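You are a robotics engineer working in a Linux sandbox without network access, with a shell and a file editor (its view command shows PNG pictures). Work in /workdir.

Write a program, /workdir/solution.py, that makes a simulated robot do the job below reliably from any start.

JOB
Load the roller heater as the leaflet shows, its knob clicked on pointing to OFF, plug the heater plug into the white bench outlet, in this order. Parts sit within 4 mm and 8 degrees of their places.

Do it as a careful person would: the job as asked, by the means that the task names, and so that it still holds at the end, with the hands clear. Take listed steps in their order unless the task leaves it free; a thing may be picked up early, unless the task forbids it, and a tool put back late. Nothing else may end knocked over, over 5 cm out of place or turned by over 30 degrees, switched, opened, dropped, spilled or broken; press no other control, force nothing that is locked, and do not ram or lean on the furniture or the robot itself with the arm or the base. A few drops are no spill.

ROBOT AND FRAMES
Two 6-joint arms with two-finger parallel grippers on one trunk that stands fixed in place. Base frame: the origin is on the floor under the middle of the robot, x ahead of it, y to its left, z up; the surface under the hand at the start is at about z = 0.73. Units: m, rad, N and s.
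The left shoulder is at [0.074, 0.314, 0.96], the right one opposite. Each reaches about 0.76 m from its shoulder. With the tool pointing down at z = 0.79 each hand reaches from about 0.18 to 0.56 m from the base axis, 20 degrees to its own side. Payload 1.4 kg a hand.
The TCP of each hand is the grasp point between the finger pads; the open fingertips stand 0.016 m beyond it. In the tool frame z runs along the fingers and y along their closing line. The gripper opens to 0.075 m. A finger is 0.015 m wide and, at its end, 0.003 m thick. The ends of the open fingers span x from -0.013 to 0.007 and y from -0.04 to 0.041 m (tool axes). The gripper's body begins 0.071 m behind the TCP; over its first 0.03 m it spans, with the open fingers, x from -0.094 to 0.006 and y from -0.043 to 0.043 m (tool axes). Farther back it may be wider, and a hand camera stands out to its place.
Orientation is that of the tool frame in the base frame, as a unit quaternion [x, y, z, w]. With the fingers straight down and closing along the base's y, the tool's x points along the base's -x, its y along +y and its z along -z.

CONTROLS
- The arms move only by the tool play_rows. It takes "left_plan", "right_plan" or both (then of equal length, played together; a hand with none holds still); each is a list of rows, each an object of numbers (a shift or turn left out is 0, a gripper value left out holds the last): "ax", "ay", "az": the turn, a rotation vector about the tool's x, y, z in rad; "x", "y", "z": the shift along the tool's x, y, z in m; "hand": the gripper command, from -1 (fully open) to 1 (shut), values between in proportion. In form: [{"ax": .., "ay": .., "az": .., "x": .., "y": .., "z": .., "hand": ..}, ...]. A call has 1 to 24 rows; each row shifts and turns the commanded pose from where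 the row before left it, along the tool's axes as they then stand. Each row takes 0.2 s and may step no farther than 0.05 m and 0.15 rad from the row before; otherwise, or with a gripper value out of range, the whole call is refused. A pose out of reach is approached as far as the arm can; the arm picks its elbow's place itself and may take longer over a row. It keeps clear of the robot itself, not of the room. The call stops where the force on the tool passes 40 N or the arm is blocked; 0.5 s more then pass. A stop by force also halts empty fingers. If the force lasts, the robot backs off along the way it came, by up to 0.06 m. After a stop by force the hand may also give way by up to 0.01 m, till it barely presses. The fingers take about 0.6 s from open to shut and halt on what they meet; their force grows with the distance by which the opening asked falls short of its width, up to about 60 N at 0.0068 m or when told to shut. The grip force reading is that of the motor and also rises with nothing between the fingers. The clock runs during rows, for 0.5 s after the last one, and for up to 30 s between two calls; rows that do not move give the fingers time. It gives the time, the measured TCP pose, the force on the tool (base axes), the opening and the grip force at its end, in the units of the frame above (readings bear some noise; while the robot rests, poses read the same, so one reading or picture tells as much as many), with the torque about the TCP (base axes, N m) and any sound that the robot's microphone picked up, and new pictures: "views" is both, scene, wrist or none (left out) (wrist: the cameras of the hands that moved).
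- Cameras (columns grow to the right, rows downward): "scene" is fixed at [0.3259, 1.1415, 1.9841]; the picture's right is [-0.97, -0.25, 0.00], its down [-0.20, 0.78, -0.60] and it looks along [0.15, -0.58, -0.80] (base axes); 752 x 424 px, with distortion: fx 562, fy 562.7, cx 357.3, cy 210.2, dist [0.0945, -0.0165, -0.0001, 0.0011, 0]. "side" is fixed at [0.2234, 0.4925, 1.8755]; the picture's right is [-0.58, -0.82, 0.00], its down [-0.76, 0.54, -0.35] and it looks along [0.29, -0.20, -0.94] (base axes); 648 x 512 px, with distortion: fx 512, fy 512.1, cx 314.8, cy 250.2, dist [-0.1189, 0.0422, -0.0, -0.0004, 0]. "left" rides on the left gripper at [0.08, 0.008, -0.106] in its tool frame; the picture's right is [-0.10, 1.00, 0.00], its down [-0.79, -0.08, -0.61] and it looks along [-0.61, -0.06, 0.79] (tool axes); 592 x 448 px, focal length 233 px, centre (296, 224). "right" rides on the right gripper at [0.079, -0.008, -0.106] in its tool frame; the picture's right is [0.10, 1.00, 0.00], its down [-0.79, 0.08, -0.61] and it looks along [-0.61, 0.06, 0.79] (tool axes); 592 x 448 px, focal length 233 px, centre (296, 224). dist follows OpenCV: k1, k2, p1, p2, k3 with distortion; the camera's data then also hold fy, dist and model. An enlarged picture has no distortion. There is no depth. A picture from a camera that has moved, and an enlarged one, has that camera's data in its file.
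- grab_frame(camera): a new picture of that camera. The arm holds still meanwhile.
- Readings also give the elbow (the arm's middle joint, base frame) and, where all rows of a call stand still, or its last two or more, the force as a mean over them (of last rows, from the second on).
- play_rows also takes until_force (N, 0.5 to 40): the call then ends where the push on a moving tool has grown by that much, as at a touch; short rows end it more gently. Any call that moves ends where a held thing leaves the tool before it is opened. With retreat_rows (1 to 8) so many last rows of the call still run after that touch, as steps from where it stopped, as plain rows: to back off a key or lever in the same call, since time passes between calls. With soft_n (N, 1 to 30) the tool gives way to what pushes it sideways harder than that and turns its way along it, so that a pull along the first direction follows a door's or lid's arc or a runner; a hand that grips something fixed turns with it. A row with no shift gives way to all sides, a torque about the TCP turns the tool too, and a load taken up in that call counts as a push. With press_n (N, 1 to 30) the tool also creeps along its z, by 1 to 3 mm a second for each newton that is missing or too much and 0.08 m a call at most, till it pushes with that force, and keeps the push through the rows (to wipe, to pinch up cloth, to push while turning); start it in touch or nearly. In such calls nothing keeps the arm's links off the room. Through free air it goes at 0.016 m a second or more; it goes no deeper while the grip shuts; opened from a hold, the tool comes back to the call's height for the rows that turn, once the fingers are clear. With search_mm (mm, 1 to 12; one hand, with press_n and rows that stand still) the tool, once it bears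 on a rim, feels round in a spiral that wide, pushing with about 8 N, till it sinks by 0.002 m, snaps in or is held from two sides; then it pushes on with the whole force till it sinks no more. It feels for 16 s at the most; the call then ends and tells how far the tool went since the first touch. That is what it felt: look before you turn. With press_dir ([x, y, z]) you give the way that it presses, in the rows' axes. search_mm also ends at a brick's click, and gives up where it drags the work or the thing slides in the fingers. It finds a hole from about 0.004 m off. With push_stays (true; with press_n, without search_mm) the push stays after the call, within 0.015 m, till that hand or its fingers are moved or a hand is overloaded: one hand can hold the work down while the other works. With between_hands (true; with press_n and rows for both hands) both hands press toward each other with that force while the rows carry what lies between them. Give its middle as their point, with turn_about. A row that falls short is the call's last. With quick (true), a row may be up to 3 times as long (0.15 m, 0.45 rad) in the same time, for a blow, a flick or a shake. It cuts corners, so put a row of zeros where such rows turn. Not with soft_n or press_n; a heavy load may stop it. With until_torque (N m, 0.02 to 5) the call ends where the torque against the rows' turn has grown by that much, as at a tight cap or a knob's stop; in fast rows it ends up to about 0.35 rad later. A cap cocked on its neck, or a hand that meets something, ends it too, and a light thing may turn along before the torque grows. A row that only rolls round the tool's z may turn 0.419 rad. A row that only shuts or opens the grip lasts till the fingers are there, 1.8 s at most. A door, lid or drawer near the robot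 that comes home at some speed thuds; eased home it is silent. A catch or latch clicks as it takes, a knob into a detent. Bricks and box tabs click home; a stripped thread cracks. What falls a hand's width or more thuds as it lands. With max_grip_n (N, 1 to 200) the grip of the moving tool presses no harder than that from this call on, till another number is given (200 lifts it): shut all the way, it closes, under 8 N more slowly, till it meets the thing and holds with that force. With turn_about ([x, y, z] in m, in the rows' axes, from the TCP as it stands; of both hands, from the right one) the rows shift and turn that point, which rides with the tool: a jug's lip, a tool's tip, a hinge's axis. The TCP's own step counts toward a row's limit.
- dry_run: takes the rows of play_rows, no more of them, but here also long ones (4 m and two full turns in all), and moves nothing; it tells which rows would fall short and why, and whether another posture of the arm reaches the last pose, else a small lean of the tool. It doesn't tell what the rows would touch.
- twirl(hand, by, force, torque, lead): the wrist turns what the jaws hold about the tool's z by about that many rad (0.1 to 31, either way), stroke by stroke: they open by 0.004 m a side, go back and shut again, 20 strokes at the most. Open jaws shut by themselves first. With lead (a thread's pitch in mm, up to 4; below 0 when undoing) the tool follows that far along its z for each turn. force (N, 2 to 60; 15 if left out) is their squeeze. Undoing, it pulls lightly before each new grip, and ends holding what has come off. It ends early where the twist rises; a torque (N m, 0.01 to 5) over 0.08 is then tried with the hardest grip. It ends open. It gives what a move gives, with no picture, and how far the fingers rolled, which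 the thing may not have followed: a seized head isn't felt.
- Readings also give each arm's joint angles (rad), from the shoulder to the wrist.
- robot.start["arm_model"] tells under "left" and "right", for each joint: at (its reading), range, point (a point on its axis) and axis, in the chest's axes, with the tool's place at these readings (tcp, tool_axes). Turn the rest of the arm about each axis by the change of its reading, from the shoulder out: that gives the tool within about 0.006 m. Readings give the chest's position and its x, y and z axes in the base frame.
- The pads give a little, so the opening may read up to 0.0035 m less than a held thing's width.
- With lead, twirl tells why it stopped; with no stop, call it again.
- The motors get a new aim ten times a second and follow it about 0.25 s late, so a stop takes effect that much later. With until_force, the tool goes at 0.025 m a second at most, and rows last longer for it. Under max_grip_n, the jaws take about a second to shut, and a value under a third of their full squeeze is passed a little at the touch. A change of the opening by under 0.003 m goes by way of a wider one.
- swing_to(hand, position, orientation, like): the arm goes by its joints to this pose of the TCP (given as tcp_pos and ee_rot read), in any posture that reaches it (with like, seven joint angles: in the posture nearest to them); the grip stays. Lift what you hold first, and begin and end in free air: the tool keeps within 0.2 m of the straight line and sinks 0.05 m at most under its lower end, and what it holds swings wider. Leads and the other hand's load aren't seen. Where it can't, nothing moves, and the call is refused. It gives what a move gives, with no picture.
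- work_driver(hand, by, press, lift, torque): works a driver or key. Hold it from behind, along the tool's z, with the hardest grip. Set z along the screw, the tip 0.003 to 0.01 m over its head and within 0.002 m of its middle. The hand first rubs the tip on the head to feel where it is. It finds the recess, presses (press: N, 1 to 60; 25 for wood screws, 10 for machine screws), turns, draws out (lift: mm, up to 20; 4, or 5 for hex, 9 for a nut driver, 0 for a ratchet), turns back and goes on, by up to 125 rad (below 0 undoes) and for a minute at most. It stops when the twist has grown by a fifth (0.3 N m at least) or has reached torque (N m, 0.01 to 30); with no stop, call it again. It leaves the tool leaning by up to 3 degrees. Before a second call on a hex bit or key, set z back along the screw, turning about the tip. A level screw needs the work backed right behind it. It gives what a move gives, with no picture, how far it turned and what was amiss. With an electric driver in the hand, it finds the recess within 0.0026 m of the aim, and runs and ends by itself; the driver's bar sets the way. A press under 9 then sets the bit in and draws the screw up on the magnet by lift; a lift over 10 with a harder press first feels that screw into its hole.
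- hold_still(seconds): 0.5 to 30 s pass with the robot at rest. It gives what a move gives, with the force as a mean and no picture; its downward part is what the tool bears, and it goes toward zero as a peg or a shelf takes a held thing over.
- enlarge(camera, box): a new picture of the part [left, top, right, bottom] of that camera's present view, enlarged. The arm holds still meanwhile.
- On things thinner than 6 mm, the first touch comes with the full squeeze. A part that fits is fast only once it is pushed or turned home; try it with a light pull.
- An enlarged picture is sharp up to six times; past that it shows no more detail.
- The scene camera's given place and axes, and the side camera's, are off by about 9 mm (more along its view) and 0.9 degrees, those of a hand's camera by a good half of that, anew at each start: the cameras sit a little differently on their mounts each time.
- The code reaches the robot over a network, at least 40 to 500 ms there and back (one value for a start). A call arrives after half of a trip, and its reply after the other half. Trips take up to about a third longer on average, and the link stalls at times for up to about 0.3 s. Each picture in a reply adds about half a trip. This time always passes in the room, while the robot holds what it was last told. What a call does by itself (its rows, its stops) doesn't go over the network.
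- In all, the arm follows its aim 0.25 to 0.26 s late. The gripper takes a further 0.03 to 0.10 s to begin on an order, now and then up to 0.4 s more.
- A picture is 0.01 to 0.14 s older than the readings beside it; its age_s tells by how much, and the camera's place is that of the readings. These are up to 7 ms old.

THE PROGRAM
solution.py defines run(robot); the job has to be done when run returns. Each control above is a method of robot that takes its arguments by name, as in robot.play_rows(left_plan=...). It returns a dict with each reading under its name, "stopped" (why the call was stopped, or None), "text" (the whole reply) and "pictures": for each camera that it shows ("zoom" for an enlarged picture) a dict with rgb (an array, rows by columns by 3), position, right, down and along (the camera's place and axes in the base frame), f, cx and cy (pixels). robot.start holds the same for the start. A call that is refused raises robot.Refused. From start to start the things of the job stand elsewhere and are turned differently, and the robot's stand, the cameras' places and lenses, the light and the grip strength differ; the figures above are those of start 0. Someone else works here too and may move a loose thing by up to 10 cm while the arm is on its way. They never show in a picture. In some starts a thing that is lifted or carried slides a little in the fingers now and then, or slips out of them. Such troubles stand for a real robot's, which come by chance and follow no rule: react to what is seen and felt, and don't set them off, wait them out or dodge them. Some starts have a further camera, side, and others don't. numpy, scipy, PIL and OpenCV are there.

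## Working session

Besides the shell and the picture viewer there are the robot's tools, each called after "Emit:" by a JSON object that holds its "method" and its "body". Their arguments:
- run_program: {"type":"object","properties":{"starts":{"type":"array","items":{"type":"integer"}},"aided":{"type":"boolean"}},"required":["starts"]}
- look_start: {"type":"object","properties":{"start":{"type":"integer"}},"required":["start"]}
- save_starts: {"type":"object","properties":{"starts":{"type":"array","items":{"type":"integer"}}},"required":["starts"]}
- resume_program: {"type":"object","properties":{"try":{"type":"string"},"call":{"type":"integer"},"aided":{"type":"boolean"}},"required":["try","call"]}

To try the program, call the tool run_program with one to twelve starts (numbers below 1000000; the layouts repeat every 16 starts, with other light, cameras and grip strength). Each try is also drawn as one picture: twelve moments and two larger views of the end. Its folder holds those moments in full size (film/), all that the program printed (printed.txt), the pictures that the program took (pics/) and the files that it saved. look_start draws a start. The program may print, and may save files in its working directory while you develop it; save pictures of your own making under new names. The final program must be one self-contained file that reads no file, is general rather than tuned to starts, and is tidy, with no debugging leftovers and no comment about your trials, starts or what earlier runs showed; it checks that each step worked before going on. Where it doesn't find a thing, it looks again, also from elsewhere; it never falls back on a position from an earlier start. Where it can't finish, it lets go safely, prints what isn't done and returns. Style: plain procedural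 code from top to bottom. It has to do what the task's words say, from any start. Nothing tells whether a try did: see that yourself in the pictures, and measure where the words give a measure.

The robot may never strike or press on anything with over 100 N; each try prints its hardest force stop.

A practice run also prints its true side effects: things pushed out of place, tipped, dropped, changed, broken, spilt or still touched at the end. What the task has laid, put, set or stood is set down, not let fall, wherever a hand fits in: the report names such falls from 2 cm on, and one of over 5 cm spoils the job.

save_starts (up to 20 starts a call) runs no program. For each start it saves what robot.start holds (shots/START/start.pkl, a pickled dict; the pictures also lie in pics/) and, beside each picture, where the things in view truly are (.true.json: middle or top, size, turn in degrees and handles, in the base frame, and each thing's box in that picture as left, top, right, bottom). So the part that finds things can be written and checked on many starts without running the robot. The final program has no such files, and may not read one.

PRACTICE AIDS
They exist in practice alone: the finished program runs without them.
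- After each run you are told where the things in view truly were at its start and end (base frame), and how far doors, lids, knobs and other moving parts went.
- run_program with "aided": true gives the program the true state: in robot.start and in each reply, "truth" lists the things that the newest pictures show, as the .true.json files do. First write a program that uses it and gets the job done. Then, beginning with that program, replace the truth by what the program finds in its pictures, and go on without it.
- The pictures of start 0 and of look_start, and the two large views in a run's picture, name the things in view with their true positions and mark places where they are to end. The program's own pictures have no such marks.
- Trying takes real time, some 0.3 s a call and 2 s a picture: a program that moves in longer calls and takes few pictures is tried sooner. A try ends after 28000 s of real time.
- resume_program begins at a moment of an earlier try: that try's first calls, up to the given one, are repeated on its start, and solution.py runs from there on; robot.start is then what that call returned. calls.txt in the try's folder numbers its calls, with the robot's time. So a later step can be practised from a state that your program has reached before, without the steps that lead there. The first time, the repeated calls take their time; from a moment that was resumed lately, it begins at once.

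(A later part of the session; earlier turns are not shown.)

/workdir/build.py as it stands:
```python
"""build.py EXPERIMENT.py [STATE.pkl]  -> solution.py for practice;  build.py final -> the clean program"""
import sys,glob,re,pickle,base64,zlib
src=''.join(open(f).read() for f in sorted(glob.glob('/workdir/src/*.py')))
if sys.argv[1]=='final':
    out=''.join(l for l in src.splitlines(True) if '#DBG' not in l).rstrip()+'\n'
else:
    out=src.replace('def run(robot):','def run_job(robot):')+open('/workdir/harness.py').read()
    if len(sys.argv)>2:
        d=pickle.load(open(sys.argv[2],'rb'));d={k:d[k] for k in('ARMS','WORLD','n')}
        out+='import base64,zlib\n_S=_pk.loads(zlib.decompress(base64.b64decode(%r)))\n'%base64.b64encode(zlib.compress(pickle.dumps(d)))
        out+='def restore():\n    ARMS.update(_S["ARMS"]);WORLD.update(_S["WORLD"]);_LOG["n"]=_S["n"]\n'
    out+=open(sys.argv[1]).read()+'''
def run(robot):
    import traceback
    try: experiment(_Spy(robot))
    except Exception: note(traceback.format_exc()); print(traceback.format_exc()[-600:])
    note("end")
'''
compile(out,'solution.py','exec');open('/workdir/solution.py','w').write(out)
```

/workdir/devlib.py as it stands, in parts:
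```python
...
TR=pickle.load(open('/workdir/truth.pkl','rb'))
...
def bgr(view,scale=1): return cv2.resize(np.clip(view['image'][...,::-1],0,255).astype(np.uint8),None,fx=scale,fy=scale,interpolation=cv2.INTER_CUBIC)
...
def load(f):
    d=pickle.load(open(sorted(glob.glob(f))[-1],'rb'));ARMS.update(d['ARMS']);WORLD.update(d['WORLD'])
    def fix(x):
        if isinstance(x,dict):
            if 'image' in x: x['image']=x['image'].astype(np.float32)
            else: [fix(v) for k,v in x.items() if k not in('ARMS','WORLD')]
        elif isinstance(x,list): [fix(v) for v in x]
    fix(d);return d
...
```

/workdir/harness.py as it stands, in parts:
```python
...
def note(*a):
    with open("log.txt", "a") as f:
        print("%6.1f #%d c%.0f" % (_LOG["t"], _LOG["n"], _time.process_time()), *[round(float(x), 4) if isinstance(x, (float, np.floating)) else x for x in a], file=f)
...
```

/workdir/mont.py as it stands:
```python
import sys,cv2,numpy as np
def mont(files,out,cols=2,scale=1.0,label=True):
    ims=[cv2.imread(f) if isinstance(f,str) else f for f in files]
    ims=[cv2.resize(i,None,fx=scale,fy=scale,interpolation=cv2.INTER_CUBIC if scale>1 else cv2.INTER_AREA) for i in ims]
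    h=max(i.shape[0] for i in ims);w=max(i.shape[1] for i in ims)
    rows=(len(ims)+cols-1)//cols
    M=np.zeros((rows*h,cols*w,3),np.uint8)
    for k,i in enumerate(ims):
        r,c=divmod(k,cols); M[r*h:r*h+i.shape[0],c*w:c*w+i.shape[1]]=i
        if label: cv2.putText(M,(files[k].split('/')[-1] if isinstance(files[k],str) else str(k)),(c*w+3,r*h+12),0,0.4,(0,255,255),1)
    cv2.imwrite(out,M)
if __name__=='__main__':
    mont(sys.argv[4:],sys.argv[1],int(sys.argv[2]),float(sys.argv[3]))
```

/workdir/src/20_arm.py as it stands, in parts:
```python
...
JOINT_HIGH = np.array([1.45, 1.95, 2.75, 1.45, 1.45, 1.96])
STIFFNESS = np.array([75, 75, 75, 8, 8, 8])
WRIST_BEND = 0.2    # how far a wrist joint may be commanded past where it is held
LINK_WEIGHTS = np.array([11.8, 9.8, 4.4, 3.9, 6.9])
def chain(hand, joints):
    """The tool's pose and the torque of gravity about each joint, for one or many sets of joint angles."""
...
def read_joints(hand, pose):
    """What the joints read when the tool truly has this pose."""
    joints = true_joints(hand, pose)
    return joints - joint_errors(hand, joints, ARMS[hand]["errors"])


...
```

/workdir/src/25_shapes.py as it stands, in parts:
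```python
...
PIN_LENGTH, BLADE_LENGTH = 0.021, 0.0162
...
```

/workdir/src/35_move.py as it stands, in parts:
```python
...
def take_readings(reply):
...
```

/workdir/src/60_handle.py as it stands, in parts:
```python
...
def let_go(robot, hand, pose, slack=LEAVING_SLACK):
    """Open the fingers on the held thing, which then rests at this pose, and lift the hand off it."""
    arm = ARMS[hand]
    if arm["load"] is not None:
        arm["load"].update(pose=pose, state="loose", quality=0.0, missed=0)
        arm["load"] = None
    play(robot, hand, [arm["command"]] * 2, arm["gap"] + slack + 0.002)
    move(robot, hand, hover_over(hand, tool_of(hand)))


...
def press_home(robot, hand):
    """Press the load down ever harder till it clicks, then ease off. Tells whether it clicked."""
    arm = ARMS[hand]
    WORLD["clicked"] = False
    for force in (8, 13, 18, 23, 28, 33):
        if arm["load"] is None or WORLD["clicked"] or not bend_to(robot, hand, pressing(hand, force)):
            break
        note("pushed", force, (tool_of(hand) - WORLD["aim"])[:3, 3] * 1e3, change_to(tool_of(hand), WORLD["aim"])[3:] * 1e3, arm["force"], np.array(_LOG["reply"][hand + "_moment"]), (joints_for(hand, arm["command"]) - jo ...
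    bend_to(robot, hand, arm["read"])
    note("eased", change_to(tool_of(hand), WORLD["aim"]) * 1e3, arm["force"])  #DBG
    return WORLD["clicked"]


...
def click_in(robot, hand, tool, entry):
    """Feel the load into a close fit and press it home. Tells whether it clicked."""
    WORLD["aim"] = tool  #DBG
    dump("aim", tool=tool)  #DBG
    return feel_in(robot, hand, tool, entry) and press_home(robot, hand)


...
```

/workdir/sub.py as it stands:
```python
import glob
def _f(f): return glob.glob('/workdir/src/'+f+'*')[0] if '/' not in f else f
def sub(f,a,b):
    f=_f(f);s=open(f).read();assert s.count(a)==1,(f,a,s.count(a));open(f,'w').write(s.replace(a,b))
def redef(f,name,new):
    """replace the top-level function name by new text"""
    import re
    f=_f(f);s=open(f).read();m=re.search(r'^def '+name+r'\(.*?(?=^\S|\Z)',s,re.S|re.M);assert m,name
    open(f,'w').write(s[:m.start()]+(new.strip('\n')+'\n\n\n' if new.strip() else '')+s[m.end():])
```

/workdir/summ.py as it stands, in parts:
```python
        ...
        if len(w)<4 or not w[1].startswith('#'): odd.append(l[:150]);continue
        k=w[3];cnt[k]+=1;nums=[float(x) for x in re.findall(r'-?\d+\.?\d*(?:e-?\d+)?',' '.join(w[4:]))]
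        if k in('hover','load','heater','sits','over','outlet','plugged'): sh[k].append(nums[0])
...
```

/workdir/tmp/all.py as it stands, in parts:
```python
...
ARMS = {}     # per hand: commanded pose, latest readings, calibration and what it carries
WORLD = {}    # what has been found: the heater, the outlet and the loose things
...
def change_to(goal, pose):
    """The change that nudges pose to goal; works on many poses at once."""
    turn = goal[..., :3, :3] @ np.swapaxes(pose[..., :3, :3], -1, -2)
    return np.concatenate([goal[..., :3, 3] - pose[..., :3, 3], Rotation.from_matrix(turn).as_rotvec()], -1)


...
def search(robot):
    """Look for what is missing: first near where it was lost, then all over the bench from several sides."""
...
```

Emit:
{"method": "run_program", "body": {"starts": [6,13,1,9]}}

```text
start 6: the program ran to its end; ended at 365 s after 212 calls; force stops 0; side effects: none; picture: runs/022_start6/film.png
truly, at the start (base frame, m): large heated roller middle [0.401, -0.078, 0.761], turned -87.0 degrees; large heated roller middle [0.379, -0.211, 0.761], turned -6.0 degrees; large heated roller middle [0.436, 0.313, 0.761], turned 99.0 degrees; large heated roller middle [0.427, -0.288, 0.761], turned -38.0 degrees; medium heated roller middle [0.522, -0.032, 0.761], turned -27.0 degrees; medium heated roller middle [0.396, 0.187, 0.761], turned 124.0 degrees; medium heated roller middle [0.46, -0.137, 0.761], turned 66.0 degrees; medium heated roller middle [0.322, -0.138, 0.761], turned -36.0 degrees; small heated roller middle [0.523, -0.114, 0.761], turned -20.0 degrees; small heated roller middle [0.695, 0.02, 0.761], turned -124.0 degrees; small heated roller middle [0.484, -0.208, 0.761], turned 125.0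 degrees; small heated roller middle [0.445, 0.039, 0.761], turned -169.0 degrees; small heated roller middle [0.573, -0.285, 0.761], turned 35.0 degrees; roller pin pot middle [0.512, 0.431, 0.752], turned 147.0 degrees; clear roller cover middle [0.646, 0.557, 0.779], turned -98.0 degrees; heat knob middle [0.461, 0.384, 0.739], turned -126.0 degrees
truly, at the end (base frame, m): large heated roller middle [0.401, -0.078, 0.761], turned -87.0 degrees; large heated roller middle [0.379, -0.211, 0.761], turned -6.0 degrees; large heated roller middle [0.436, 0.313, 0.761], turned 99.0 degrees; large heated roller middle [0.427, -0.288, 0.761], turned -38.0 degrees; medium heated roller middle [0.522, -0.032, 0.761], turned -27.0 degrees; medium heated roller middle [0.396, 0.187, 0.761], turned 124.0 degrees; medium heated roller middle [0.46, -0.137, 0.761], turned 66.0 degrees; medium heated roller middle [0.322, -0.138, 0.761], turned -36.0 degrees; small heated roller middle [0.523, -0.114, 0.761], turned -20.0 degrees; small heated roller middle [0.695, 0.02, 0.761], turned -124.0 degrees; small heated roller middle [0.484, -0.208, 0.761], turned 125.0 degrees; small heated roller middle [0.445, 0.039, 0.761], turned -169.0 degrees; small heated roller middle [0.573, -0.285, 0.761], turned 35.0 degrees; roller pin pot middle [0.512, 0.431, 0.752], turned 147.0 degrees; clear roller cover middle [0.646, 0.557, 0.779], turned -98.0 degrees; heat knob middle [0.524, 0.107, 0.775], turned -100.0 degrees

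start 13: the program ran to its end; ended at 435 s after 210 calls; force stops 0; side effects: none; picture: runs/022_start13/film.png
truly, at the start (base frame, m): large heated roller middle [0.398, -0.228, 0.761], turned 25.0 degrees; large heated roller middle [0.277, 0.124, 0.761], turned 84.0 degrees; large heated roller middle [0.368, 0.398, 0.761], turned 83.0 degrees; large heated roller middle [0.324, -0.054, 0.761], turned 33.0 degrees; medium heated roller middle [0.346, 0.102, 0.761], turned 68.0 degrees; medium heated roller middle [0.351, 0.01, 0.761], turned -66.0 degrees; medium heated roller middle [0.254, -0.023, 0.761], turned 68.0 degrees; medium heated roller middle [0.318, 0.328, 0.761], turned 161.0 degrees; small heated roller middle [0.44, 0.042, 0.761], turned 75.0 degrees; small heated roller middle [0.397, -0.06, 0.761], turned 16.0 degrees; small heated roller middle [0.318, -0.168, 0.761], turned -160.0 degrees; small heated roller middle [0.295, 0.051, 0.761], turned -148.0 degrees; small heated roller middle [0.523, -0.19, 0.761], turned -30.0 degrees; roller pin pot middle [0.391, 0.48, 0.752], turned -175.0 degrees; clear roller cover middle [0.577, 0.608, 0.779], turned -100.0 degrees; heat knob middle [0.407, 0.743, 0.739], turned -56.0 degrees
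truly, at the end (base frame, m): large heated roller middle [0.398, -0.228, 0.761], turned 25.0 degrees; large heated roller middle [0.277, 0.124, 0.761], turned 84.0 degrees; large heated roller middle [0.368, 0.398, 0.761], turned 83.0 degrees; large heated roller middle [0.324, -0.054, 0.761], turned 33.0 degrees; medium heated roller middle [0.346, 0.102, 0.761], turned 68.0 degrees; medium heated roller middle [0.351, 0.01, 0.761], turned -66.0 degrees; medium heated roller middle [0.254, -0.023, 0.761], turned 68.0 degrees; medium heated roller middle [0.318, 0.328, 0.761], turned 161.0 degrees; small heated roller middle [0.44, 0.042, 0.761], turned 75.0 degrees; small heated roller middle [0.397, -0.06, 0.761], turned 16.0 degrees; small heated roller middle [0.318, -0.168, 0.761], turned -160.0 degrees; small heated roller middle [0.295, 0.051, 0.761], turned -148.0 degrees; small heated roller middle [0.523, -0.19, 0.761], turned -30.0 degrees; roller pin pot middle [0.391, 0.48, 0.752], turned -175.0 degrees; clear roller cover middle [0.577, 0.608, 0.779], turned -100.0 degrees; heat knob middle [0.453, 0.177, 0.775], turned -100.0 degrees

start 1: the program ran to its end; ended at 417 s after 231 calls; force stops 0; side effects: none; picture: runs/022_start1/film.png
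truly, at the start (base frame, m): large heated roller middle [0.33, 0.051, 0.761], turned 64.0 degrees; large heated roller middle [0.377, -0.134, 0.761], turned 84.0 degrees; large heated roller middle [0.713, 0.347, 0.761], turned -117.0 degrees; large heated roller middle [0.297, -0.083, 0.761], turned -55.0 degrees; medium heated roller middle [0.513, -0.08, 0.761], turned -48.0 degrees; medium heated roller middle [0.737, 0.131, 0.761], turned 143.0 degrees; medium heated roller middle [0.447, 0.154, 0.761], turned -94.0 degrees; medium heated roller middle [0.389, 0.265, 0.761], turned -14.0 degrees; small heated roller middle [0.367, 0.118, 0.761], turned 38.0 degrees; small heated roller middle [0.517, 0.13, 0.761], turned 170.0 degrees; small heated roller middle [0.441, 0.387, 0.761], turned 1.0 degrees; small heated roller middle [0.494, 0.025, 0.761], turned -97.0 degrees; small heated roller middle [0.356, 0.313, 0.761], turned 96.0 degrees; roller pin pot middle [0.408, 0.491, 0.752], turned -127.0 degrees; clear roller cover middle [0.621, 0.697, 0.779], turned -93.0 degrees; heat knob middle [0.457, 0.444, 0.739], turned 51.0 degrees
truly, at the end (base frame, m): large heated roller middle [0.33, 0.051, 0.761], turned 64.0 degrees; large heated roller middle [0.377, -0.134, 0.761], turned 84.0 degrees; large heated roller middle [0.713, 0.347, 0.761], turned -117.0 degrees; large heated roller middle [0.297, -0.083, 0.761], turned -55.0 degrees; medium heated roller middle [0.513, -0.08, 0.761], turned -48.0 degrees; medium heated roller middle [0.726, 0.134, 0.761], turned 128.0 degrees; medium heated roller middle [0.447, 0.154, 0.761], turned -94.0 degrees; medium heated roller middle [0.389, 0.265, 0.761], turned -14.0 degrees; small heated roller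 middle [0.367, 0.118, 0.761], turned 38.0 degrees; small heated roller middle [0.517, 0.13, 0.761], turned 170.0 degrees; small heated roller middle [0.441, 0.387, 0.761], turned 1.0 degrees; small heated roller middle [0.494, 0.025, 0.761], turned -97.0 degrees; small heated roller middle [0.356, 0.313, 0.761], turned 96.0 degrees; roller pin pot middle [0.408, 0.491, 0.752], turned -127.0 degrees; clear roller cover middle [0.621, 0.697, 0.779], turned -93.0 degrees; heat knob middle [0.524, 0.248, 0.775], turned -97.0 degrees

start 9: the program ran to its end; ended at 397 s after 234 calls; force stops 0; side effects: none; picture: runs/022_start9/film.png
truly, at the start (base frame, m): large heated roller middle [0.385, -0.202, 0.761], turned -176.0 degrees; large heated roller middle [0.407, 0.258, 0.761], turned 107.0 degrees; large heated roller middle [0.39, 0.137, 0.761], turned 101.0 degrees; large heated roller middle [0.552, -0.24, 0.761], turned 48.0 degrees; medium heated roller middle [0.488, -0.107, 0.761], turned -125.0 degrees; medium heated roller middle [0.458, 0.091, 0.761], turned -80.0 degrees; medium heated roller middle [0.367, 0.201, 0.761], turned -149.0 degrees; medium heated roller middle [0.301, 0.158, 0.761], turned -40.0 degrees; small heated roller middle [0.311, 0.003, 0.761], turned -125.0 degrees; small heated roller middle [0.32, -0.118, 0.761], turned 42.0 degrees; small heated roller middle [0.337, 0.065, 0.761], turned -20.0 degrees; small heated roller middle [0.433, 0.034, 0.761], turned 56.0 degrees; small heated roller middle [0.429, -0.149, 0.761], turned -97.0 degrees; roller pin pot middle [0.375, 0.378, 0.752], turned 123.0 degrees; clear roller cover middle [0.597, 0.629, 0.779], turned 48.0 degrees; heat knob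 middle [0.426, 0.464, 0.739], turned 140.0 degrees
truly, at the end (base frame, m): large heated roller middle [0.385, -0.202, 0.761], turned -176.0 degrees; large heated roller middle [0.407, 0.258, 0.761], turned 107.0 degrees; large heated roller middle [0.39, 0.137, 0.761], turned 101.0 degrees; large heated roller middle [0.552, -0.24, 0.761], turned 48.0 degrees; medium heated roller middle [0.488, -0.107, 0.761], turned -125.0 degrees; medium heated roller middle [0.458, 0.091, 0.761], turned -80.0 degrees; medium heated roller middle [0.367, 0.201, 0.761], turned -149.0 degrees; medium heated roller middle [0.301, 0.158, 0.761], turned -40.0 degrees; small heated roller middle [0.311, 0.003, 0.761], turned -125.0 degrees; small heated roller middle [0.32, -0.118, 0.761], turned 42.0 degrees; small heated roller middle [0.337, 0.065, 0.761], turned -20.0 degrees; small heated roller middle [0.433, 0.034, 0.761], turned 56.0 degrees; small heated roller middle [0.429, -0.149, 0.761], turned -97.0 degrees; roller pin pot middle [0.375, 0.378, 0.752], turned 123.0 degrees; clear roller cover middle [0.597, 0.629, 0.779], turned 48.0 degrees; heat knob middle [0.488, 0.142, 0.776], turned -103.0 degrees
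```

```bash
cd /workdir; for r in 6 13; do echo == $r; grep "feel\|pushed\|pull\|RESULT\|text:\|PART\|PLUG\|plugged" runs/022_start$r/log.txt | sed 's/^ *[0-9.]* //; s/ c[0-9]* / /; s/  */ /g; s/\[ /[/g' | cut -c1-150 | head -90; done
```

```text
== 6
#99 feel [0. 0.] [1.4 -0.79 9.29 -3.73 -2.87 -0.86] [0.6 0.1 1.3]
#100 feel [-0.25 0. ] [0.26 -0.2 0.12 0.19 -2.93 -0.11] [1.2 0.1 2.5]
#101 text: heard: snap
#101 pushed 8 [-0.25 -0.62 -1.94] [-1.82 0.95 -1.93] [0.8 0.6 7.9] [-0.15 -0.12 -0.01] [0. 46.41 -28.89 35.45 -2.14 -0.93]
#102 RESULT knob True
#103 pull -8 [1.28 -0.98 1.48 -5.99 -13.1 -2.72] [0.4 0.4 -6.2]
#104 text: heard: pop
#104 pull -14 [38.57 -17.67 65.59 -83.78 -194.58 -1.05] [0. 0.6 0.4]
#112 feel [0. 0.] [0.36 -0.53 9.13 4.51 -0.26 -3.86] [-1.9 0.6 7.4]
#113 feel [-0.25 0.5 ] [0.77 -0.94 9.41 0.35 -6.47 -2.58] [-0.3 -0.4 4.6]
#114 feel [-0.5 0.5] [1.2 -0.99 9.4 0.35 -8.43 -2.97] [0.8 -0.5 7. ]
#115 text: heard: snap
#115 feel [-0.5 0.5] [0.15 0.07 -0.68 0.36 -14.76 -2.54] [-1.8 1.3 -0.5]
#116 pushed 8 [-0.86 -0.59 -1.94] [-4.91 -12.85 -8.5 ] [1.9 -1.2 7.3] [-0.12 0.18 -0.01] [0. 52.26 -20.82 43. 0.39 -4.28]
#117 pushed 13 [-1.6 -0.44 -3.13] [-6.86 -14.83 -8.57] [1.3 -0.2 13.9] [-0.11 0.05 -0.01] [-0. 86.08 -34.57 69.13 -8.35 0.19]
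#118 pushed 18 [-3.37 0.13 -5.17] [-4.64 -6.67 -8.91] [2.5 -1.5 19.2] [-0.07 0.13 -0.09] [0. 110.85 -63.48 77.74 -11.13 0.09]
#119 pushed 23 [-5.44 1.01 -7.12] [-2.11 -0.5 -11.25] [1.1 -1.7 25.2] [-0.06 0.09 -0.11] [0. 145.31 -74.23 99.19 -14.39 -2.42]
#120 pushed 28 [-7.91 2.13 -12.46] [0.4 5.26 -14.7 ] [1.5 -1.1 26.4] [-0.04 0.03 -0.14] [-0. 172.2 -83.41 126.52 -17.35 -3.98]
#121 text: stopped in row 3 (left hand): the arm was blocked; the commanded pose is now the measured one
#122 RESULT knob False
#123 text: heard: pop
#131 feel [0. 0.] [-1.58 0.46 9.55 2.04 1.3 -4.12] [1.3 -1.8 7.7]
#132 feel [0.25 0. ] [-0.09 0.11 9.52 2.08 -2.97 -4.85] [-1.1 -0.1 6.8]
#133 text: heard: snap
#133 feel [0.5 -0.75] [0.87 -0.12 -0.88 4.06 -6.9 -4.04] [-1. 1.2 2.2]
#134 pushed 8 [-0.66 -0.85 -2.81] [0.75 3.2 -10.18] [0.5 -0.1 11.7] [-0.08 -0.06 0.02] [-0. 45.63 -32.26 32.62 0.17 -4.21]
#135 pushed 13 [-2.2 -0.88 -4.34] [0.68 13.29 -11.64] [-2.3 0.6 17.1] [-0.08 -0.16 0.02] [-0.13 77.51 -51.24 49.84 -7.3 -0.96]
#136 pushed 18 [-4.07 -0.55 -6.38] [1.32 21.46 -13.28] [0. 0.4 22.3] [-0.16 -0.08 0.01] [0. 111.21 -61.66 73.17 -11.5 -1.7 ]
#137 pushed 23 [-5.9 0.41 -8.83] [5.53 29.21 -14.59] [0.1 0.8 27.4] [-0.13 -0.11 -0.05] [0. 141.42 -78.44 88.56 -17.5 -2.79]
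#138 text: stopped in row 3 (left hand): the arm was blocked; the commanded pose is now the measured one
#139 RESULT knob False
#140 text: heard: pop
#148 feel [0. 0.] [0.82 -0.51 0.32 -4.45 -8.77 0.58] [-1.6 0.8 2.2]
#149 text: heard: snap
#149 pushed 8 [-0.77 -0.8 -2.81] [-5.74 1.39 -1.38] [-0.3 -0.1 10.1] [-0.17 -0.11 -0.02] [-0. 43.42 -31.29 32.08 -2.06 -0.85]
#150 RESULT knob True
#154 PART True
#192 feel [0. 0.] [2.9 -1.43 17.4 -8.33 -10.87 -0.3 ] [-0.9 0.7 1.9]
#193 pushed 8 [0.63 0.37 6.33] [4.7 -0.07 0.52] [2.8 -3.3 5.6] [-0.1 -0.14 0.01] [1.04 54.22 -37.03 162.03 16.71 -1.86]
#194 text: stopped in row 4 (left hand): the arm was blocked; the commanded pose is now the measured one
#195 RESULT plug False
#203 feel [0. 0.] [0.76 -0.81 14.95 -2.88 -4.44 -3.36] [0.3 -0.2 0.2]
#204 text: stopped in row 8 (left hand): the arm was blocked; the commanded pose is now the measured one
#205 RESULT plug False
#209 plugged 0.7258 0.5833 [-0.07 -0.11 0.83 4.99 0.35 29.08]
#209 PLUG True
== 13
#102 text: heard: snap
#102 feel [0. 0.] [0.22 0.02 -0.06 -0.45 -1.78 1.35] [-0.5 0.4 -1.8]
#103 pushed 8 [-0.86 -0.19 -1.51] [-2.04 2.54 -0.94] [-0.2 0.7 7.2] [-0.17 -0.15 -0.01] [0. 37.49 -24.22 58.64 -5.78 -0.96]
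#104 pushed 13 [-2.22 -0.02 -2.92] [-2.01 8.64 0.86] [0. 0.7 12.1] [-0.16 -0.15 -0.09] [-0. 62.24 -41.47 89.44 -13.27 2.57]
#105 pushed 18 [-3.64 -0.26 -4.15] [-3.7 14.47 -2.51] [-0.5 1.2 18. ] [-0.12 -0.16 -0.01] [0. 87.84 -56.28 122.8 -14.71 -1.57]
#106 pushed 23 [-6.74 0.34 -6.72] [-3.37 22.55 -3.79] [1. 0.4 21.5] [-0.04 -0.17 -0.05] [-0. 112.54 -65. 157.25 -20.06 0.14]
#107 pushed 28 [-8.89 0.85 -11.53] [-1.52 32.54 -3.29] [1.4 -1.4 24.8] [-0.01 -0.1 -0.1 ] [0. 126.12 -85.12 186. -25.08 1.45]
#108 pushed 33 [-9.55 0.1 -13. ] [-4.73 37. -10.09] [-0.4 0. 31.1] [0.1 -0.03 -0.04] [-0.01 157.1 -101.03 201.29 -23.26 -4.61]
#109 RESULT knob False
#110 text: heard: pop
#115 feel [0. 0.] [0.34 -0.12 0.62 -3.01 -3.64 -1.66] [-0.2 -0.3 2.8]
#116 text: heard: snap
#116 pushed 8 [-0.79 -0.31 -1.62] [-4.98 0.58 -1.65] [0. 0.7 9.6] [-0.19 -0.15 -0.05] [-0. 35.69 -23.08 59.74 -5.66 1.33]
#117 RESULT knob True
#118 pull -8 [1.07 -0.99 1.78 -8.57 -9.75 -6.18] [-1.3 0. -4.9]
#119 text: heard: pop
#119 pull -14 [44.46 -13.64 46.2 -58.09 -193.28 -5.06] [1.4 0.9 -0.5]
#126 text: heard: snap
#126 feel [0. 0.] [-0.09 -0.24 -0.2 -0.36 -3.49 1.82] [-2. 0. 2.4]
#127 pushed 8 [-1.01 -0.54 -1.45] [-2.01 0.88 -1.45] [0.3 0.1 8.1] [-0.17 -0.12 -0.13] [0. 37.44 -25.06 53.77 -4.5 -1.94]
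#128 pushed 13 [-2.14 -0.47 -2.76] [-4.12 8.61 -2.03] [-0.5 -1.1 12.6] [-0.07 -0.19 0. ] [-1.26 61.38 -43.32 81.19 -8.03 0.04]
#129 pushed 18 [-3.66 -0.51 -4.2 ] [-6.04 12.79 -1.09] [-0.4 0. 16.9] [-0.03 -0.17 -0.09] [0. 88.52 -53.19 116.71 -13.42 2.43]
#130 pushed 23 [-6.79 -0.01 -6.55] [-5.37 22.88 -4.59] [-0.1 0.4 21.2] [-0.01 -0.16 -0.06] [-0. 112.12 -66.82 142.73 -15.29 -1.68]
#131 pushed 28 [-8.56 0.51 -9.8 ] [-3.08 30.98 -5.27] [1.2 -0.8 23.8] [0.05 -0.09 -0.01] [-0. 130.22 -85.32 167.97 -20.75 0.18]
#132 pushed 33 [-9.31 0.45 -12.6 ] [-3.09 37.1 -4.31] [0.2 0.3 32.1] [0.08 -0.06 -0.11] [0. 153.24 -102.34 188.79 -23.47 1.99]
#133 RESULT knob False
#134 text: heard: pop
#141 text: heard: snap
#141 feel [0. 0.] [0.26 -0.09 0.06 2.75 4.24 -1.78] [0.1 0.3 -0.8]
#142 pushed 8 [-0.58 0.04 -1.5 ] [2.32 6.12 -1. ] [0.5 0.2 7.5] [-0.11 -0.14 -0.03] [0. 37.82 -22.06 53.58 -7.79 0.82]
#143 pushed 13 [-1.56 -0.29 -2.53] [0.74 12.34 -2.51] [-0.2 0.7 13.9] [-0.06 -0.16 -0.13] [0. 62.06 -42.91 75.8 -9.67 -0.59]
#144 pushed 18 [-3.39 -0.26 -4.08] [-1.28 16.15 -3.2 ] [0.7 0.2 17.6] [0.01 -0.14 -0.05] [0. 89.57 -50.5 110.91 -14.05 0.06]
#145 pushed 23 [-6.41 0.07 -6.5 ] [-0.6 28.63 -7.35] [-0.2 0. 22. ] [-0.03 -0.11 0.02] [-0. 110.2 -69.76 129.47 -15.86 -3.09]
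#146 pushed 28 [-8.53 0.56 -11.02] [0.95 38.54 -4.68] [0.9 -0.2 24.7] [0.06 -0.11 -0.01] [0. 127.04 -83.92 156.27 -22.09 2.54]
#147 pushed 33 [-9.11 0.46 -12.72] [-0.65 38.52 -6.2 ] [-1. 0.2 31.8] [0.03 -0.05 -0.03] [-0. 159.24 -94.84 177.62 -23.88 -1.74]
#148 RESULT knob False
#152 PART True
#189 feel [0. 0.] [0.76 -0.2 13.46 -3.31 -2.7 -0.4 ] [-2.4 0.4 1.6]
#190 pushed 8 [-0.62 1.14 6.69] [0.84 0.27 1.49] [2.4 -1.5 4.6] [-0.09 -0.06 -0.03] [0. 47.74 -25.8 146.09 16.11 0.98]
#191 text: stopped in row 4 (left hand): the arm was blocked; the commanded pose is now the measured one
#192 RESULT plug False
#201 feel [0. 0.] [0.72 0.11 13.37 -1.49 -6.06 1.16] [-0.7 1.1 1. ]
#202 pushed 8 [-1.21 1.51 5.79] [7.31 1.95 -0.61] [2.8 -1.6 5.5] [-0.09 -0.08 -0.03] [0.39 44.74 -31.98 135.99 16.72 -2.84]
#203 text: stopped in row 4 (left hand): the arm was blocked; the commanded pose is now the measured one
#204 RESULT plug False
#208 plugged 0.6129 0.4833 [0.08 -0.12 1.3 4.99 7.08 6.91]
#208 PLUG True
```

```bash
cd /workdir && for r in 1 9; do echo == $r; grep "feel\|pushed\|pull\|RESULT\|text:\|PART\|PLUG\|plugged" runs/022_start$r/log.txt | sed 's/^ *[0-9.]* //; s/ c[0-9]* / /; s/  */ /g; s/\[ /[/g' | grep -v "pushed \(13\|18\|23\)" | cut -c1-150 | head -70; done
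cat > t28.py <<'E'
from devlib import *
import re
for s in (6,13,1,9):
    aims={int(re.search(r'd(\d+)_',f).group(1)):f for f in glob.glob(f'runs/022_start{s}/d*aim.pkl')}
    L=open(f'runs/022_start{s}/log.txt').read().splitlines()
    for i,l in enumerate(L):
        if ' pushed ' in l:
            n=int(l.split()[1][1:]);d=load(aims[max(k for k in aims if k<=n)])
            v=[float(x) for x in re.findall(r'-?\d+\.?\d*',l.split('pushed')[1])];dq=np.array(v[-6:])/1e3
            q=read_joints('left',d['tool']);c=change_to(chain('left',q+dq)[0],chain('left',q)[0])
            nxt='blocked' in L[i+1]
            if nxt or v[0]>=28: print(s,n,ARMS['left']['load']['kind'],v[0],'F',v[7:10],'lag',round(np.linalg.norm(c[:3]),3),round(np.linalg.norm(c[3:]),3),dq[1:4],'q',q[1:4],'NEXT BLOCKED'*nxt)
E
python t28.py
```

```text
== 1
#128 text: heard: snap
#128 feel [0. 0.] [0.46 -0.55 -0.88 -0.33 -0.66 -2.06] [1.5 -0.2 -3.2]
#129 pushed 8 [-0.09 -0.8 -2.66] [-1.47 4.73 -4.62] [-1.3 0.1 7. ] [-0.04 0. 0. ] [-0. 41.42 -30.16 17.37 16.58 -1.73]
#133 pushed 28 [-5.95 1.02 -10.77] [8.26 26.93 -1.86] [0.7 0.2 27.2] [-0.11 -0.04 -0.03] [0.22 156.63 -84.86 59.2 46.01 5.32]
#134 text: stopped in row 4 (left hand): the arm was blocked; the commanded pose is now the measured one
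#135 RESULT knob False
#136 text: heard: pop
#144 feel [0. 0.] [1.33 0.03 8.79 2.9 -7.85 2.82] [-0.1 -0.7 6.2]
#145 feel [-0.25 0. ] [0.32 -0.81 4.61 -3.16 -13.73 -0. ] [-0.2 -0.6 0.5]
#146 text: heard: snap
#146 pushed 8 [-0.75 -0.2 -2.73] [0.67 -4.24 0.41] [0.9 -1.2 9.4] [-0.02 0.17 0.03] [0. 30.49 -26.94 30.85 10.96 -0.15]
#147 RESULT knob True
#148 pull -8 [1.03 -0.84 -0.46 -2.51 -9.1 1.48] [-2.1 1.8 -5.5]
#149 text: heard: pop
#149 pull -14 [25.42 -6.11 34.49 -28.54 -112.13 -2.65] [0.4 -0.4 -0.7]
#157 feel [0. 0.] [0.36 -0.18 -0.27 -2.68 -4.23 3.13] [-0.1 0.6 2.6]
#158 text: heard: snap
#158 pushed 8 [-0.54 0.21 -3.05] [-0.57 -0.99 3.87] [0.2 0.4 11.8] [0.03 -0.11 0.03] [0.03 43.11 -22.56 26.14 11.34 0.8 ]
#159 RESULT knob True
#160 pull -8 [1. -0.5 -0.18 -3.6 -6.3 1.61] [-1.3 -0.4 -5. ]
#161 text: heard: pop
#161 pull -14 [25.52 -5.57 34.26 -24.72 -112.12 1.27] [-1.8 0.6 0.2]
#168 feel [0. 0.] [0.64 -0.11 -0.46 -4.29 -8.22 3.6 ] [1.4 0.2 2. ]
#169 text: heard: snap
#169 pushed 8 [-0.39 -0.33 -3.03] [-5.58 -2.41 2.13] [1.6 0.3 12.5] [-0.11 0.21 -0.06] [0. 41.63 -26.48 22.35 14.28 -1.06]
#170 RESULT knob True
#174 PART True
#212 feel [0. 0.] [1.15 -0.29 13.83 -6.14 -9.73 0.35] [0. 0.4 2.3]
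#213 pushed 8 [-0.68 1.22 4.21] [4.5 -0.8 -0.73] [2. -1.9 5.9] [-0.08 -0.12 0.05] [0.43 46.61 -33.82 128.08 25.22 -5.07]
#214 text: stopped in row 4 (left hand): the arm was blocked; the commanded pose is now the measured one
#215 RESULT plug False
#222 feel [0. 0.] [1.11 -1.15 13.07 0.76 -4.26 1.59] [-2.5 0.5 2.1]
#223 pushed 8 [-1.15 0.51 3.65] [12.63 4.82 3.01] [3.4 -1.8 4.3] [-0.08 -0.09 -0.01] [1.11 49.17 -29.91 126.89 20.93 -3.19]
#224 text: stopped in row 4 (left hand): the arm was blocked; the commanded pose is now the measured one
#225 RESULT plug False
#229 plugged 0.5161 0.85 [-0.2 -0.25 0.25 13.13 -7.63 4.74]
#229 PLUG True
== 9
#113 text: heard: snap
#113 feel [0. 0.] [0.12 0.02 -1.04 1.44 -4.86 -1.22] [-2.7 1. 0.9]
#114 pushed 8 [-0.12 0.07 -1.83] [1.25 -4.61 -0.81] [2.4 -2. 7.4] [0.13 0.02 0. ] [0. 45.51 -21.67 -3.2 -15.64 -0.34]
#118 pushed 28 [-4.57 1.01 -9.79] [3.69 16.32 -1.83] [-1. -0.5 28.2] [0.14 -0.11 0.03] [-0.22 150.46 -80.37 -27.12 -51.15 -5.26]
#119 text: stopped in row 4 (left hand): the arm was blocked; the commanded pose is now the measured one
#120 RESULT knob False
#121 text: heard: pop
#129 text: heard: snap
#129 feel [0. 0.] [0.53 0.9 -0.76 -4.52 -5.99 -0.85] [1. -0.5 -0.3]
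#130 pushed 8 [-0.24 0.62 -2.56] [-6.75 -2.8 -0.42] [-1.5 -0.1 12.6] [0.08 -0.06 0.06] [-0. 43.47 -21.42 -2.53 -10.85 -0.4 ]
#134 pushed 28 [-4.92 1.34 -11.72] [-0.31 23.2 1.86] [-1.4 0.4 30.5] [0.07 -0.17 -0.02] [0.98 151.32 -78.48 -35.63 -45.09 -3.62]
#135 text: stopped in row 3 (left hand): the arm was blocked; the commanded pose is now the measured one
#136 RESULT knob False
#137 text: heard: pop
#145 feel [0. 0.] [-1.28 0.5 9.55 -0.37 4.19 0.18] [0.8 -1.2 8.4]
#146 feel [0.25 0. ] [-1.13 0.44 9.55 -0.37 4.19 0.51] [-1.4 -0.2 6.1]
#147 feel [0.25 -0.25] [1.52 -0.56 9.23 -2.92 -1.77 -4.11] [1.3 -0.4 7.5]
#148 feel [0.25 0. ] [1.75 -0.34 9.13 -1.88 -3.87 -0.12] [-0.1 -0.7 7.5]
#149 feel [0. -0.5] [1.75 -0.74 9.23 -5.12 -6.05 -1.82] [1. -0.3 7.5]
#150 feel [0. -0.25] [1.91 -0.9 9.22 -7.24 -9.89 -0.84] [1.9 -0.7 8.4]
#151 text: heard: snap
#151 feel [0. -0.25] [-0.44 0.42 -0.73 -6.27 -12.1 0.28] [-0.6 0.2 1.4]
#152 pushed 8 [-0.3 0.29 -2.63] [-7.12 -7.96 2.03] [0.9 -0.2 11.9] [0.19 0.18 0.06] [-0.72 38.66 -29.87 -6.77 -10.18 0.39]
#156 pushed 28 [-5.22 1.84 -12.47] [-3.05 14. 4.91] [0.3 -0.8 33.1] [0.03 -0.04 0.13] [0. 150.91 -79.25 -29.4 -39.34 -2.68]
#157 text: heard: pop | stopped in row 3 (left hand): the arm was blocked (hand on something outside); the commanded pose is now the measured one
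#158 RESULT knob False
#167 feel [0. 0.] [0.4 0.25 0.62 -3.67 -1.7 1.19] [0.5 0.2 0.4]
#168 pushed 8 [0.23 0.68 -2.17] [-5.92 1.56 -0.25] [0.5 -1.4 10.8] [0. -0.14 -0.03] [-1.92 41.01 -21.66 -0.73 -6.7 -4.7 ]
#172 text: heard: snap
#172 pushed 28 [-4.8 1.22 -11.73] [-6.18 22.94 2.12] [-1.3 -0.2 33.2] [0.13 -0.4 0.04] [0. 152.21 -75.93 -31.74 -26.35 -6.78]
#173 text: heard: pop
#173 RESULT knob False
#177 PART True
#214 feel [0. 0.] [1.46 -0.95 16.82 -9.04 -13.4 -0.85] [-2.3 0.5 1.8]
#215 pushed 8 [0.19 0.87 4.45] [5.08 3.74 2.87] [1.1 -0.9 5.1] [-0.1 -0.12 0.01] [0. 36.98 -51.12 127.36 13.29 0.81]
#216 text: stopped in row 5 (left hand): the arm was blocked; the commanded pose is now the measured one
#217 RESULT plug False
#224 feel [0. 0.] [1.17 -0.68 13.42 2.29 -3.3 1.8 ] [-0.6 0.6 0.7]
#225 pushed 8 [-0.93 1.23 4.03] [15.34 4.69 2.21] [2.8 -1.9 5.5] [-0.11 -0.08 0.02] [1.15 50.75 -32.18 137.17 11.49 -3.25]
#226 text: stopped in row 4 (left hand): the arm was blocked; the commanded pose is now the measured one
#227 RESULT plug False
#231 plugged 0.5161 0.9 [-0.26 0.06 0.33 -1.81 -10.64 7.59]
#231 PLUG True
6 120 knob 28.0 F [1.5, -1.1, 26.4] lag 0.135 0.382 [ 0.172 -0.083  0.127] q [0.922 1.887 0.644] NEXT BLOCKED
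6 137 knob 23.0 F [0.1, 0.8, 27.4] lag 0.114 0.308 [ 0.141 -0.078  0.089] q [0.905 1.849 0.605] NEXT BLOCKED
6 193 plug 8.0 F [2.8, -3.3, 5.6] lag 0.087 0.254 [ 0.054 -0.037  0.162] q [1.182 2.213 0.144] NEXT BLOCKED
13 107 knob 28.0 F [1.4, -1.4, 24.8] lag 0.125 0.398 [ 0.126 -0.085  0.186] q [0.517 1.13  0.147] 
13 108 knob 33.0 F [-0.4, 0.0, 31.1] lag 0.145 0.46 [ 0.157 -0.101  0.201] q [0.517 1.13  0.147] 
13 131 knob 28.0 F [1.2, -0.8, 23.8] lag 0.122 0.384 [ 0.13  -0.085  0.168] q [0.527 1.152 0.176] 
13 132 knob 33.0 F [0.2, 0.3, 32.1] lag 0.142 0.445 [ 0.153 -0.102  0.189] q [0.527 1.152 0.176] 
13 146 knob 28.0 F [0.9, -0.2, 24.7] lag 0.118 0.368 [ 0.127 -0.084  0.156] q [0.532 1.163 0.191] 
13 147 knob 33.0 F [-1.0, 0.2, 31.8] lag 0.138 0.432 [ 0.159 -0.095  0.178] q [0.532 1.163 0.191] 
13 190 plug 8.0 F [2.4, -1.5, 4.6] lag 0.07 0.22 [ 0.048 -0.026  0.146] q [ 0.821  1.582 -0.041] NEXT BLOCKED
13 202 plug 8.0 F [2.8, -1.6, 5.5] lag 0.069 0.214 [ 0.045 -0.032  0.136] q [ 0.822  1.583 -0.041] NEXT BLOCKED
1 133 knob 28.0 F [0.7, 0.2, 27.2] lag 0.114 0.303 [ 0.157 -0.085  0.059] q [0.834 1.727 0.698] NEXT BLOCKED
1 213 plug 8.0 F [2.0, -1.9, 5.9] lag 0.069 0.212 [ 0.047 -0.034  0.128] q [1.024 1.963 0.251] NEXT BLOCKED
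1 223 plug 8.0 F [3.4, -1.8, 4.3] lag 0.069 0.208 [ 0.049 -0.03   0.127] q [1.027 1.972 0.261] NEXT BLOCKED
9 118 knob 28.0 F [-1.0, -0.5, 28.2] lag 0.096 0.209 [ 0.15  -0.08  -0.027] q [0.887 1.83  0.955] NEXT BLOCKED
9 134 knob 28.0 F [-1.4, 0.4, 30.5] lag 0.095 0.198 [ 0.151 -0.078 -0.036] q [0.89  1.835 0.96 ] NEXT BLOCKED
9 156 knob 28.0 F [0.3, -0.8, 33.1] lag 0.095 0.204 [ 0.151 -0.079 -0.029] q [0.893 1.839 0.961] NEXT BLOCKED
9 172 knob 28.0 F [-1.3, -0.2, 33.2] lag 0.094 0.196 [ 0.152 -0.076 -0.032] q [0.893 1.837 0.957] 
9 215 plug 8.0 F [1.1, -0.9, 5.1] lag 0.073 0.216 [ 0.037 -0.051  0.127] q [1.034 1.987 0.195] NEXT BLOCKED
9 225 plug 8.0 F [2.8, -1.9, 5.5] lag 0.074 0.221 [ 0.051 -0.032  0.137] q [1.032 1.982 0.188] NEXT BLOCKED
```

```bash
cd /workdir && for r in 6 13 1 9; do echo == $r; grep "eased\| load \|outlet\|resync" runs/022_start$r/log.txt | tail -9 | sed 's/^ *[0-9.]* //; s/ c[0-9]* / /; s/  */ /g; s/\[ /[/g' | cut -c1-150; done; python - <<'E'
from devlib import *
ims=[]
for s in (6,13,1,9):
    d=load(f'runs/022_start{s}/d*plugged.pkl');ims.append(bgr(d['view'])[::-1,::-1])
    print([ (t['name'],t['yaw']) for t in TR[s] if 'heater' in t['name'] and 'plug' not in t['name']],[ (t['name'],t['centre']) for t in TR[s] if 'outlet' in t['name']])
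mont(ims,'tmp/a.png',2,1)
E
```

```text
== 6
#150 eased [0.02 -1.38 -1.02 -7.7 -0.53 -2.83] [-1.8 0.8 2.5]
#169 load 0.5938 [-0.26 0.41 0.13 -6.17 17.12 4.77] 25.3
#189 load 0.7639 [3.42 0.47 4.73 -19.36 10.41 6.82] 27.1
#189 outlet 0.8283 [2.69 4.72 -0.15 0.67 2.74 12.63]
#194 resync left stopped in row 4 (left hand): the arm was blocked; the commanded pose is now the measured one [-3.1 1.4 2.7]
#195 eased [1.97 -1.29 4.11 0.03 -14.5 2.95] [-0.5 0.3 1.4]
#199 load 0.8167 [0.76 -0.06 -1.07 -6.32 17.55 3.84] 27.1
#204 resync left stopped in row 8 (left hand): the arm was blocked; the commanded pose is now the measured one [0.7 0.4 -0.7]
#205 eased [1.04 -0.52 8.94 2.7 -9.8 -1.65] [-0.3 -0.4 0.1]
== 13
#148 eased [-0.53 -0.66 -0.83 -3.15 0.36 -3.75] [-0.8 0.7 4.3]
#167 load 0.8226 [0.53 0.14 -3.43 -2.45 24.04 5.19] 25.2
#186 load 0.7818 [2.73 0.08 2.44 -1.43 19.59 12.42] 27.2
#186 outlet 0.8788 [2.02 0.77 -0.18 -0.71 0.85 -9.54]
#191 resync left stopped in row 4 (left hand): the arm was blocked; the commanded pose is now the measured one [0.1 1. -0.7]
#192 eased [1.11 0.24 4.99 -0.74 -7.35 -2.74] [-0.3 -0.2 1.2]
#196 load 0.7455 [0.13 0.01 -0.16 -1.79 0.92 0.81] 27.2
#203 resync left stopped in row 4 (left hand): the arm was blocked; the commanded pose is now the measured one [-0.8 1.3 1.3]
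#204 eased [0.76 0.3 4.95 6.19 -9.78 -4.31] [-0.8 0.2 0.2]
== 1
#170 eased [-0.05 -0.62 -1.94 -7.42 -5.84 2.07] [-0.8 0.1 4.1]
#189 load 0.6545 [-0.29 0.79 -0.82 1.69 -5.5 7.16] 25.1
#208 load 0.7925 [-0.3 -0.27 1.04 4.41 3.83 -4.54] 27.3
#208 outlet 0.7778 [4.55 4.81 1.18 -0.51 -1.2 -8.26]
#214 resync left stopped in row 4 (left hand): the arm was blocked; the commanded pose is now the measured one [-0.4 1.7 0.9]
#215 eased [1.36 -0.21 4.06 5.5 -10.24 2.98] [-0.2 0.1 1.5]
#219 load 0.6981 [-0.05 0.01 0.07 2.88 -6.33 1.22] 27.0
#224 resync left stopped in row 4 (left hand): the arm was blocked; the commanded pose is now the measured one [-1. 1.7 2.3]
#225 eased [0.94 -1.37 3.17 15.79 -15.96 -0.62] [-1.6 0.4 1.5]
== 9
#173 eased [0.28 0.22 -1.87 -9.39 -0.85 1.9 ] [-1.9 0.4 8.3]
#189 load 0.6984 [-0.05 0.32 -2.03 -0.25 19.86 10.34] 25.1
#209 load 0.8393 [3.07 -0.24 3.8 1.88 23.7 -1.07] 27.0
#209 outlet 0.8557 [1.32 3.64 -0.37 -2.33 2.57 19.36]
#216 resync left stopped in row 5 (left hand): the arm was blocked; the commanded pose is now the measured one [-1.4 2.3 2.4]
#217 eased [1.5 -0.69 3.69 -1.76 -2.94 0.89] [-1.7 -0.5 1.8]
#221 load 0.7679 [0.17 0.08 -0.21 -1.12 3.56 -0.17] 27.0
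#226 resync left stopped in row 4 (left hand): the arm was blocked; the commanded pose is now the measured one [-1.1 3.1 1.7]
#227 eased [0.88 -0.76 3.35 9.54 -9.23 1.96] [-1.2 1. 1.8]
[] []
[] []
[] []
[] []
```

View /workdir/tmp/a.png

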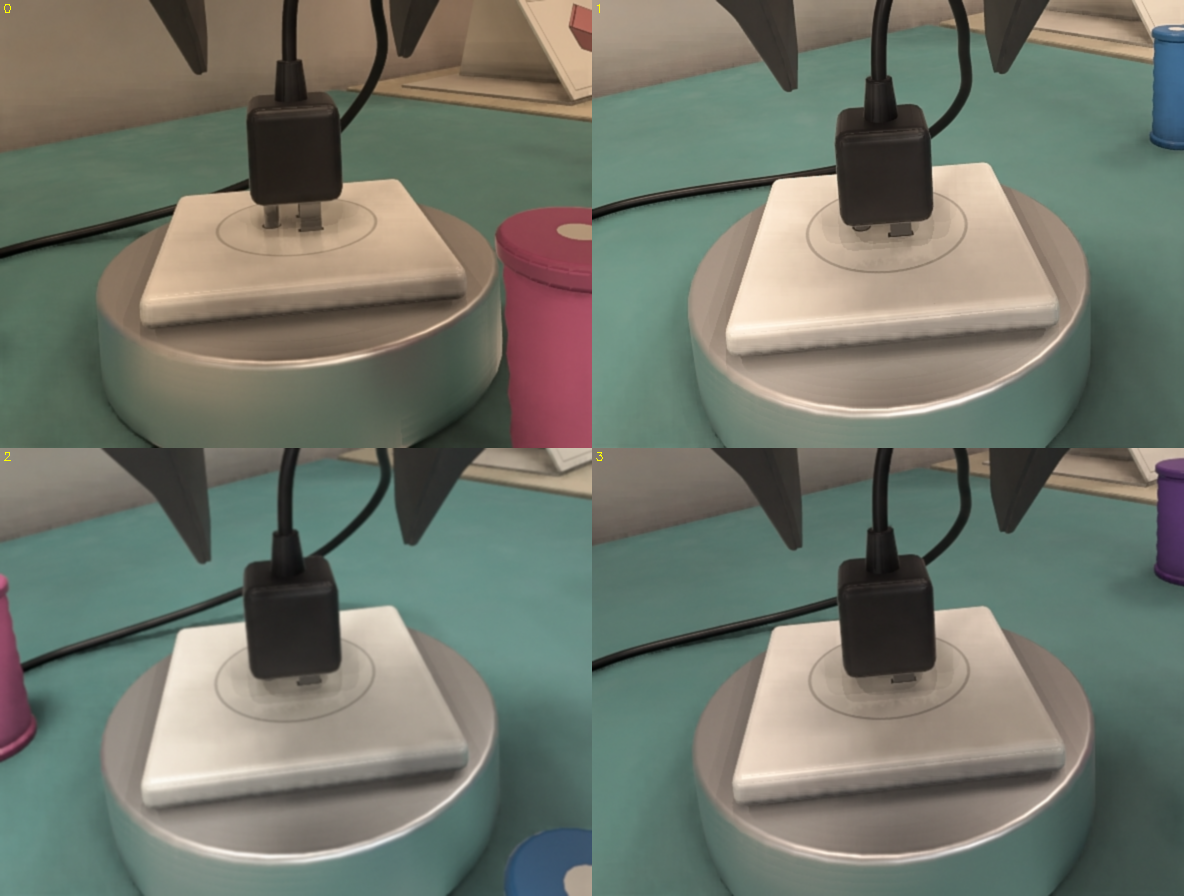

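```bash
cd /workdir && ls runs/022_start6/*aim* runs/022_start13/*aim*; python - <<'E'
from sub import *
sub('20','WRIST_BEND = 0.2 ','WRIST_BEND = 0.15 ')
sub('20','[75, 75, 75, 8, 8, 8]','[78, 78, 78, 9.5, 9.5, 9.5]')
sub('60','''    arm = ARMS[hand]
    WORLD["clicked"] = False
    for force in (8, 13, 18, 23, 28, 33):''','''    arm = ARMS[hand]
    for force in (8, 13, 18, 23, 28, 33):''')
sub('60','''    WORLD["aim"] = tool  #DBG
''','''    WORLD["clicked"] = False
    WORLD["aim"] = tool  #DBG
''')
E
cat > ex/k3.py <<'E'
def experiment(robot):
    restore();take_readings(robot.start)
    note("RESULT",click_in(robot,"left",WORLD["aim"],PIN_LENGTH))
E
python build.py ex/k3.py runs/022_start6/d0191_aim.pkl; cat > lg.sh <<'E'
#!/bin/bash
# lg.sh RUN PATTERN
grep -h "${2:-.}" runs/$1*/log.txt | sed 's/^ *[0-9.]* //; s/ c[0-9]* / /; s/  */ /g; s/\[ /[/g' | cut -c1-${3:-170}
E
chmod +x lg.sh
```

```text
runs/022_start13/d0101_aim.pkl
runs/022_start13/d0114_aim.pkl
runs/022_start13/d0125_aim.pkl
runs/022_start13/d0140_aim.pkl
runs/022_start13/d0188_aim.pkl
runs/022_start13/d0200_aim.pkl
runs/022_start6/d0098_aim.pkl
runs/022_start6/d0111_aim.pkl
runs/022_start6/d0130_aim.pkl
runs/022_start6/d0147_aim.pkl
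runs/022_start6/d0191_aim.pkl
runs/022_start6/d0202_aim.pkl
```

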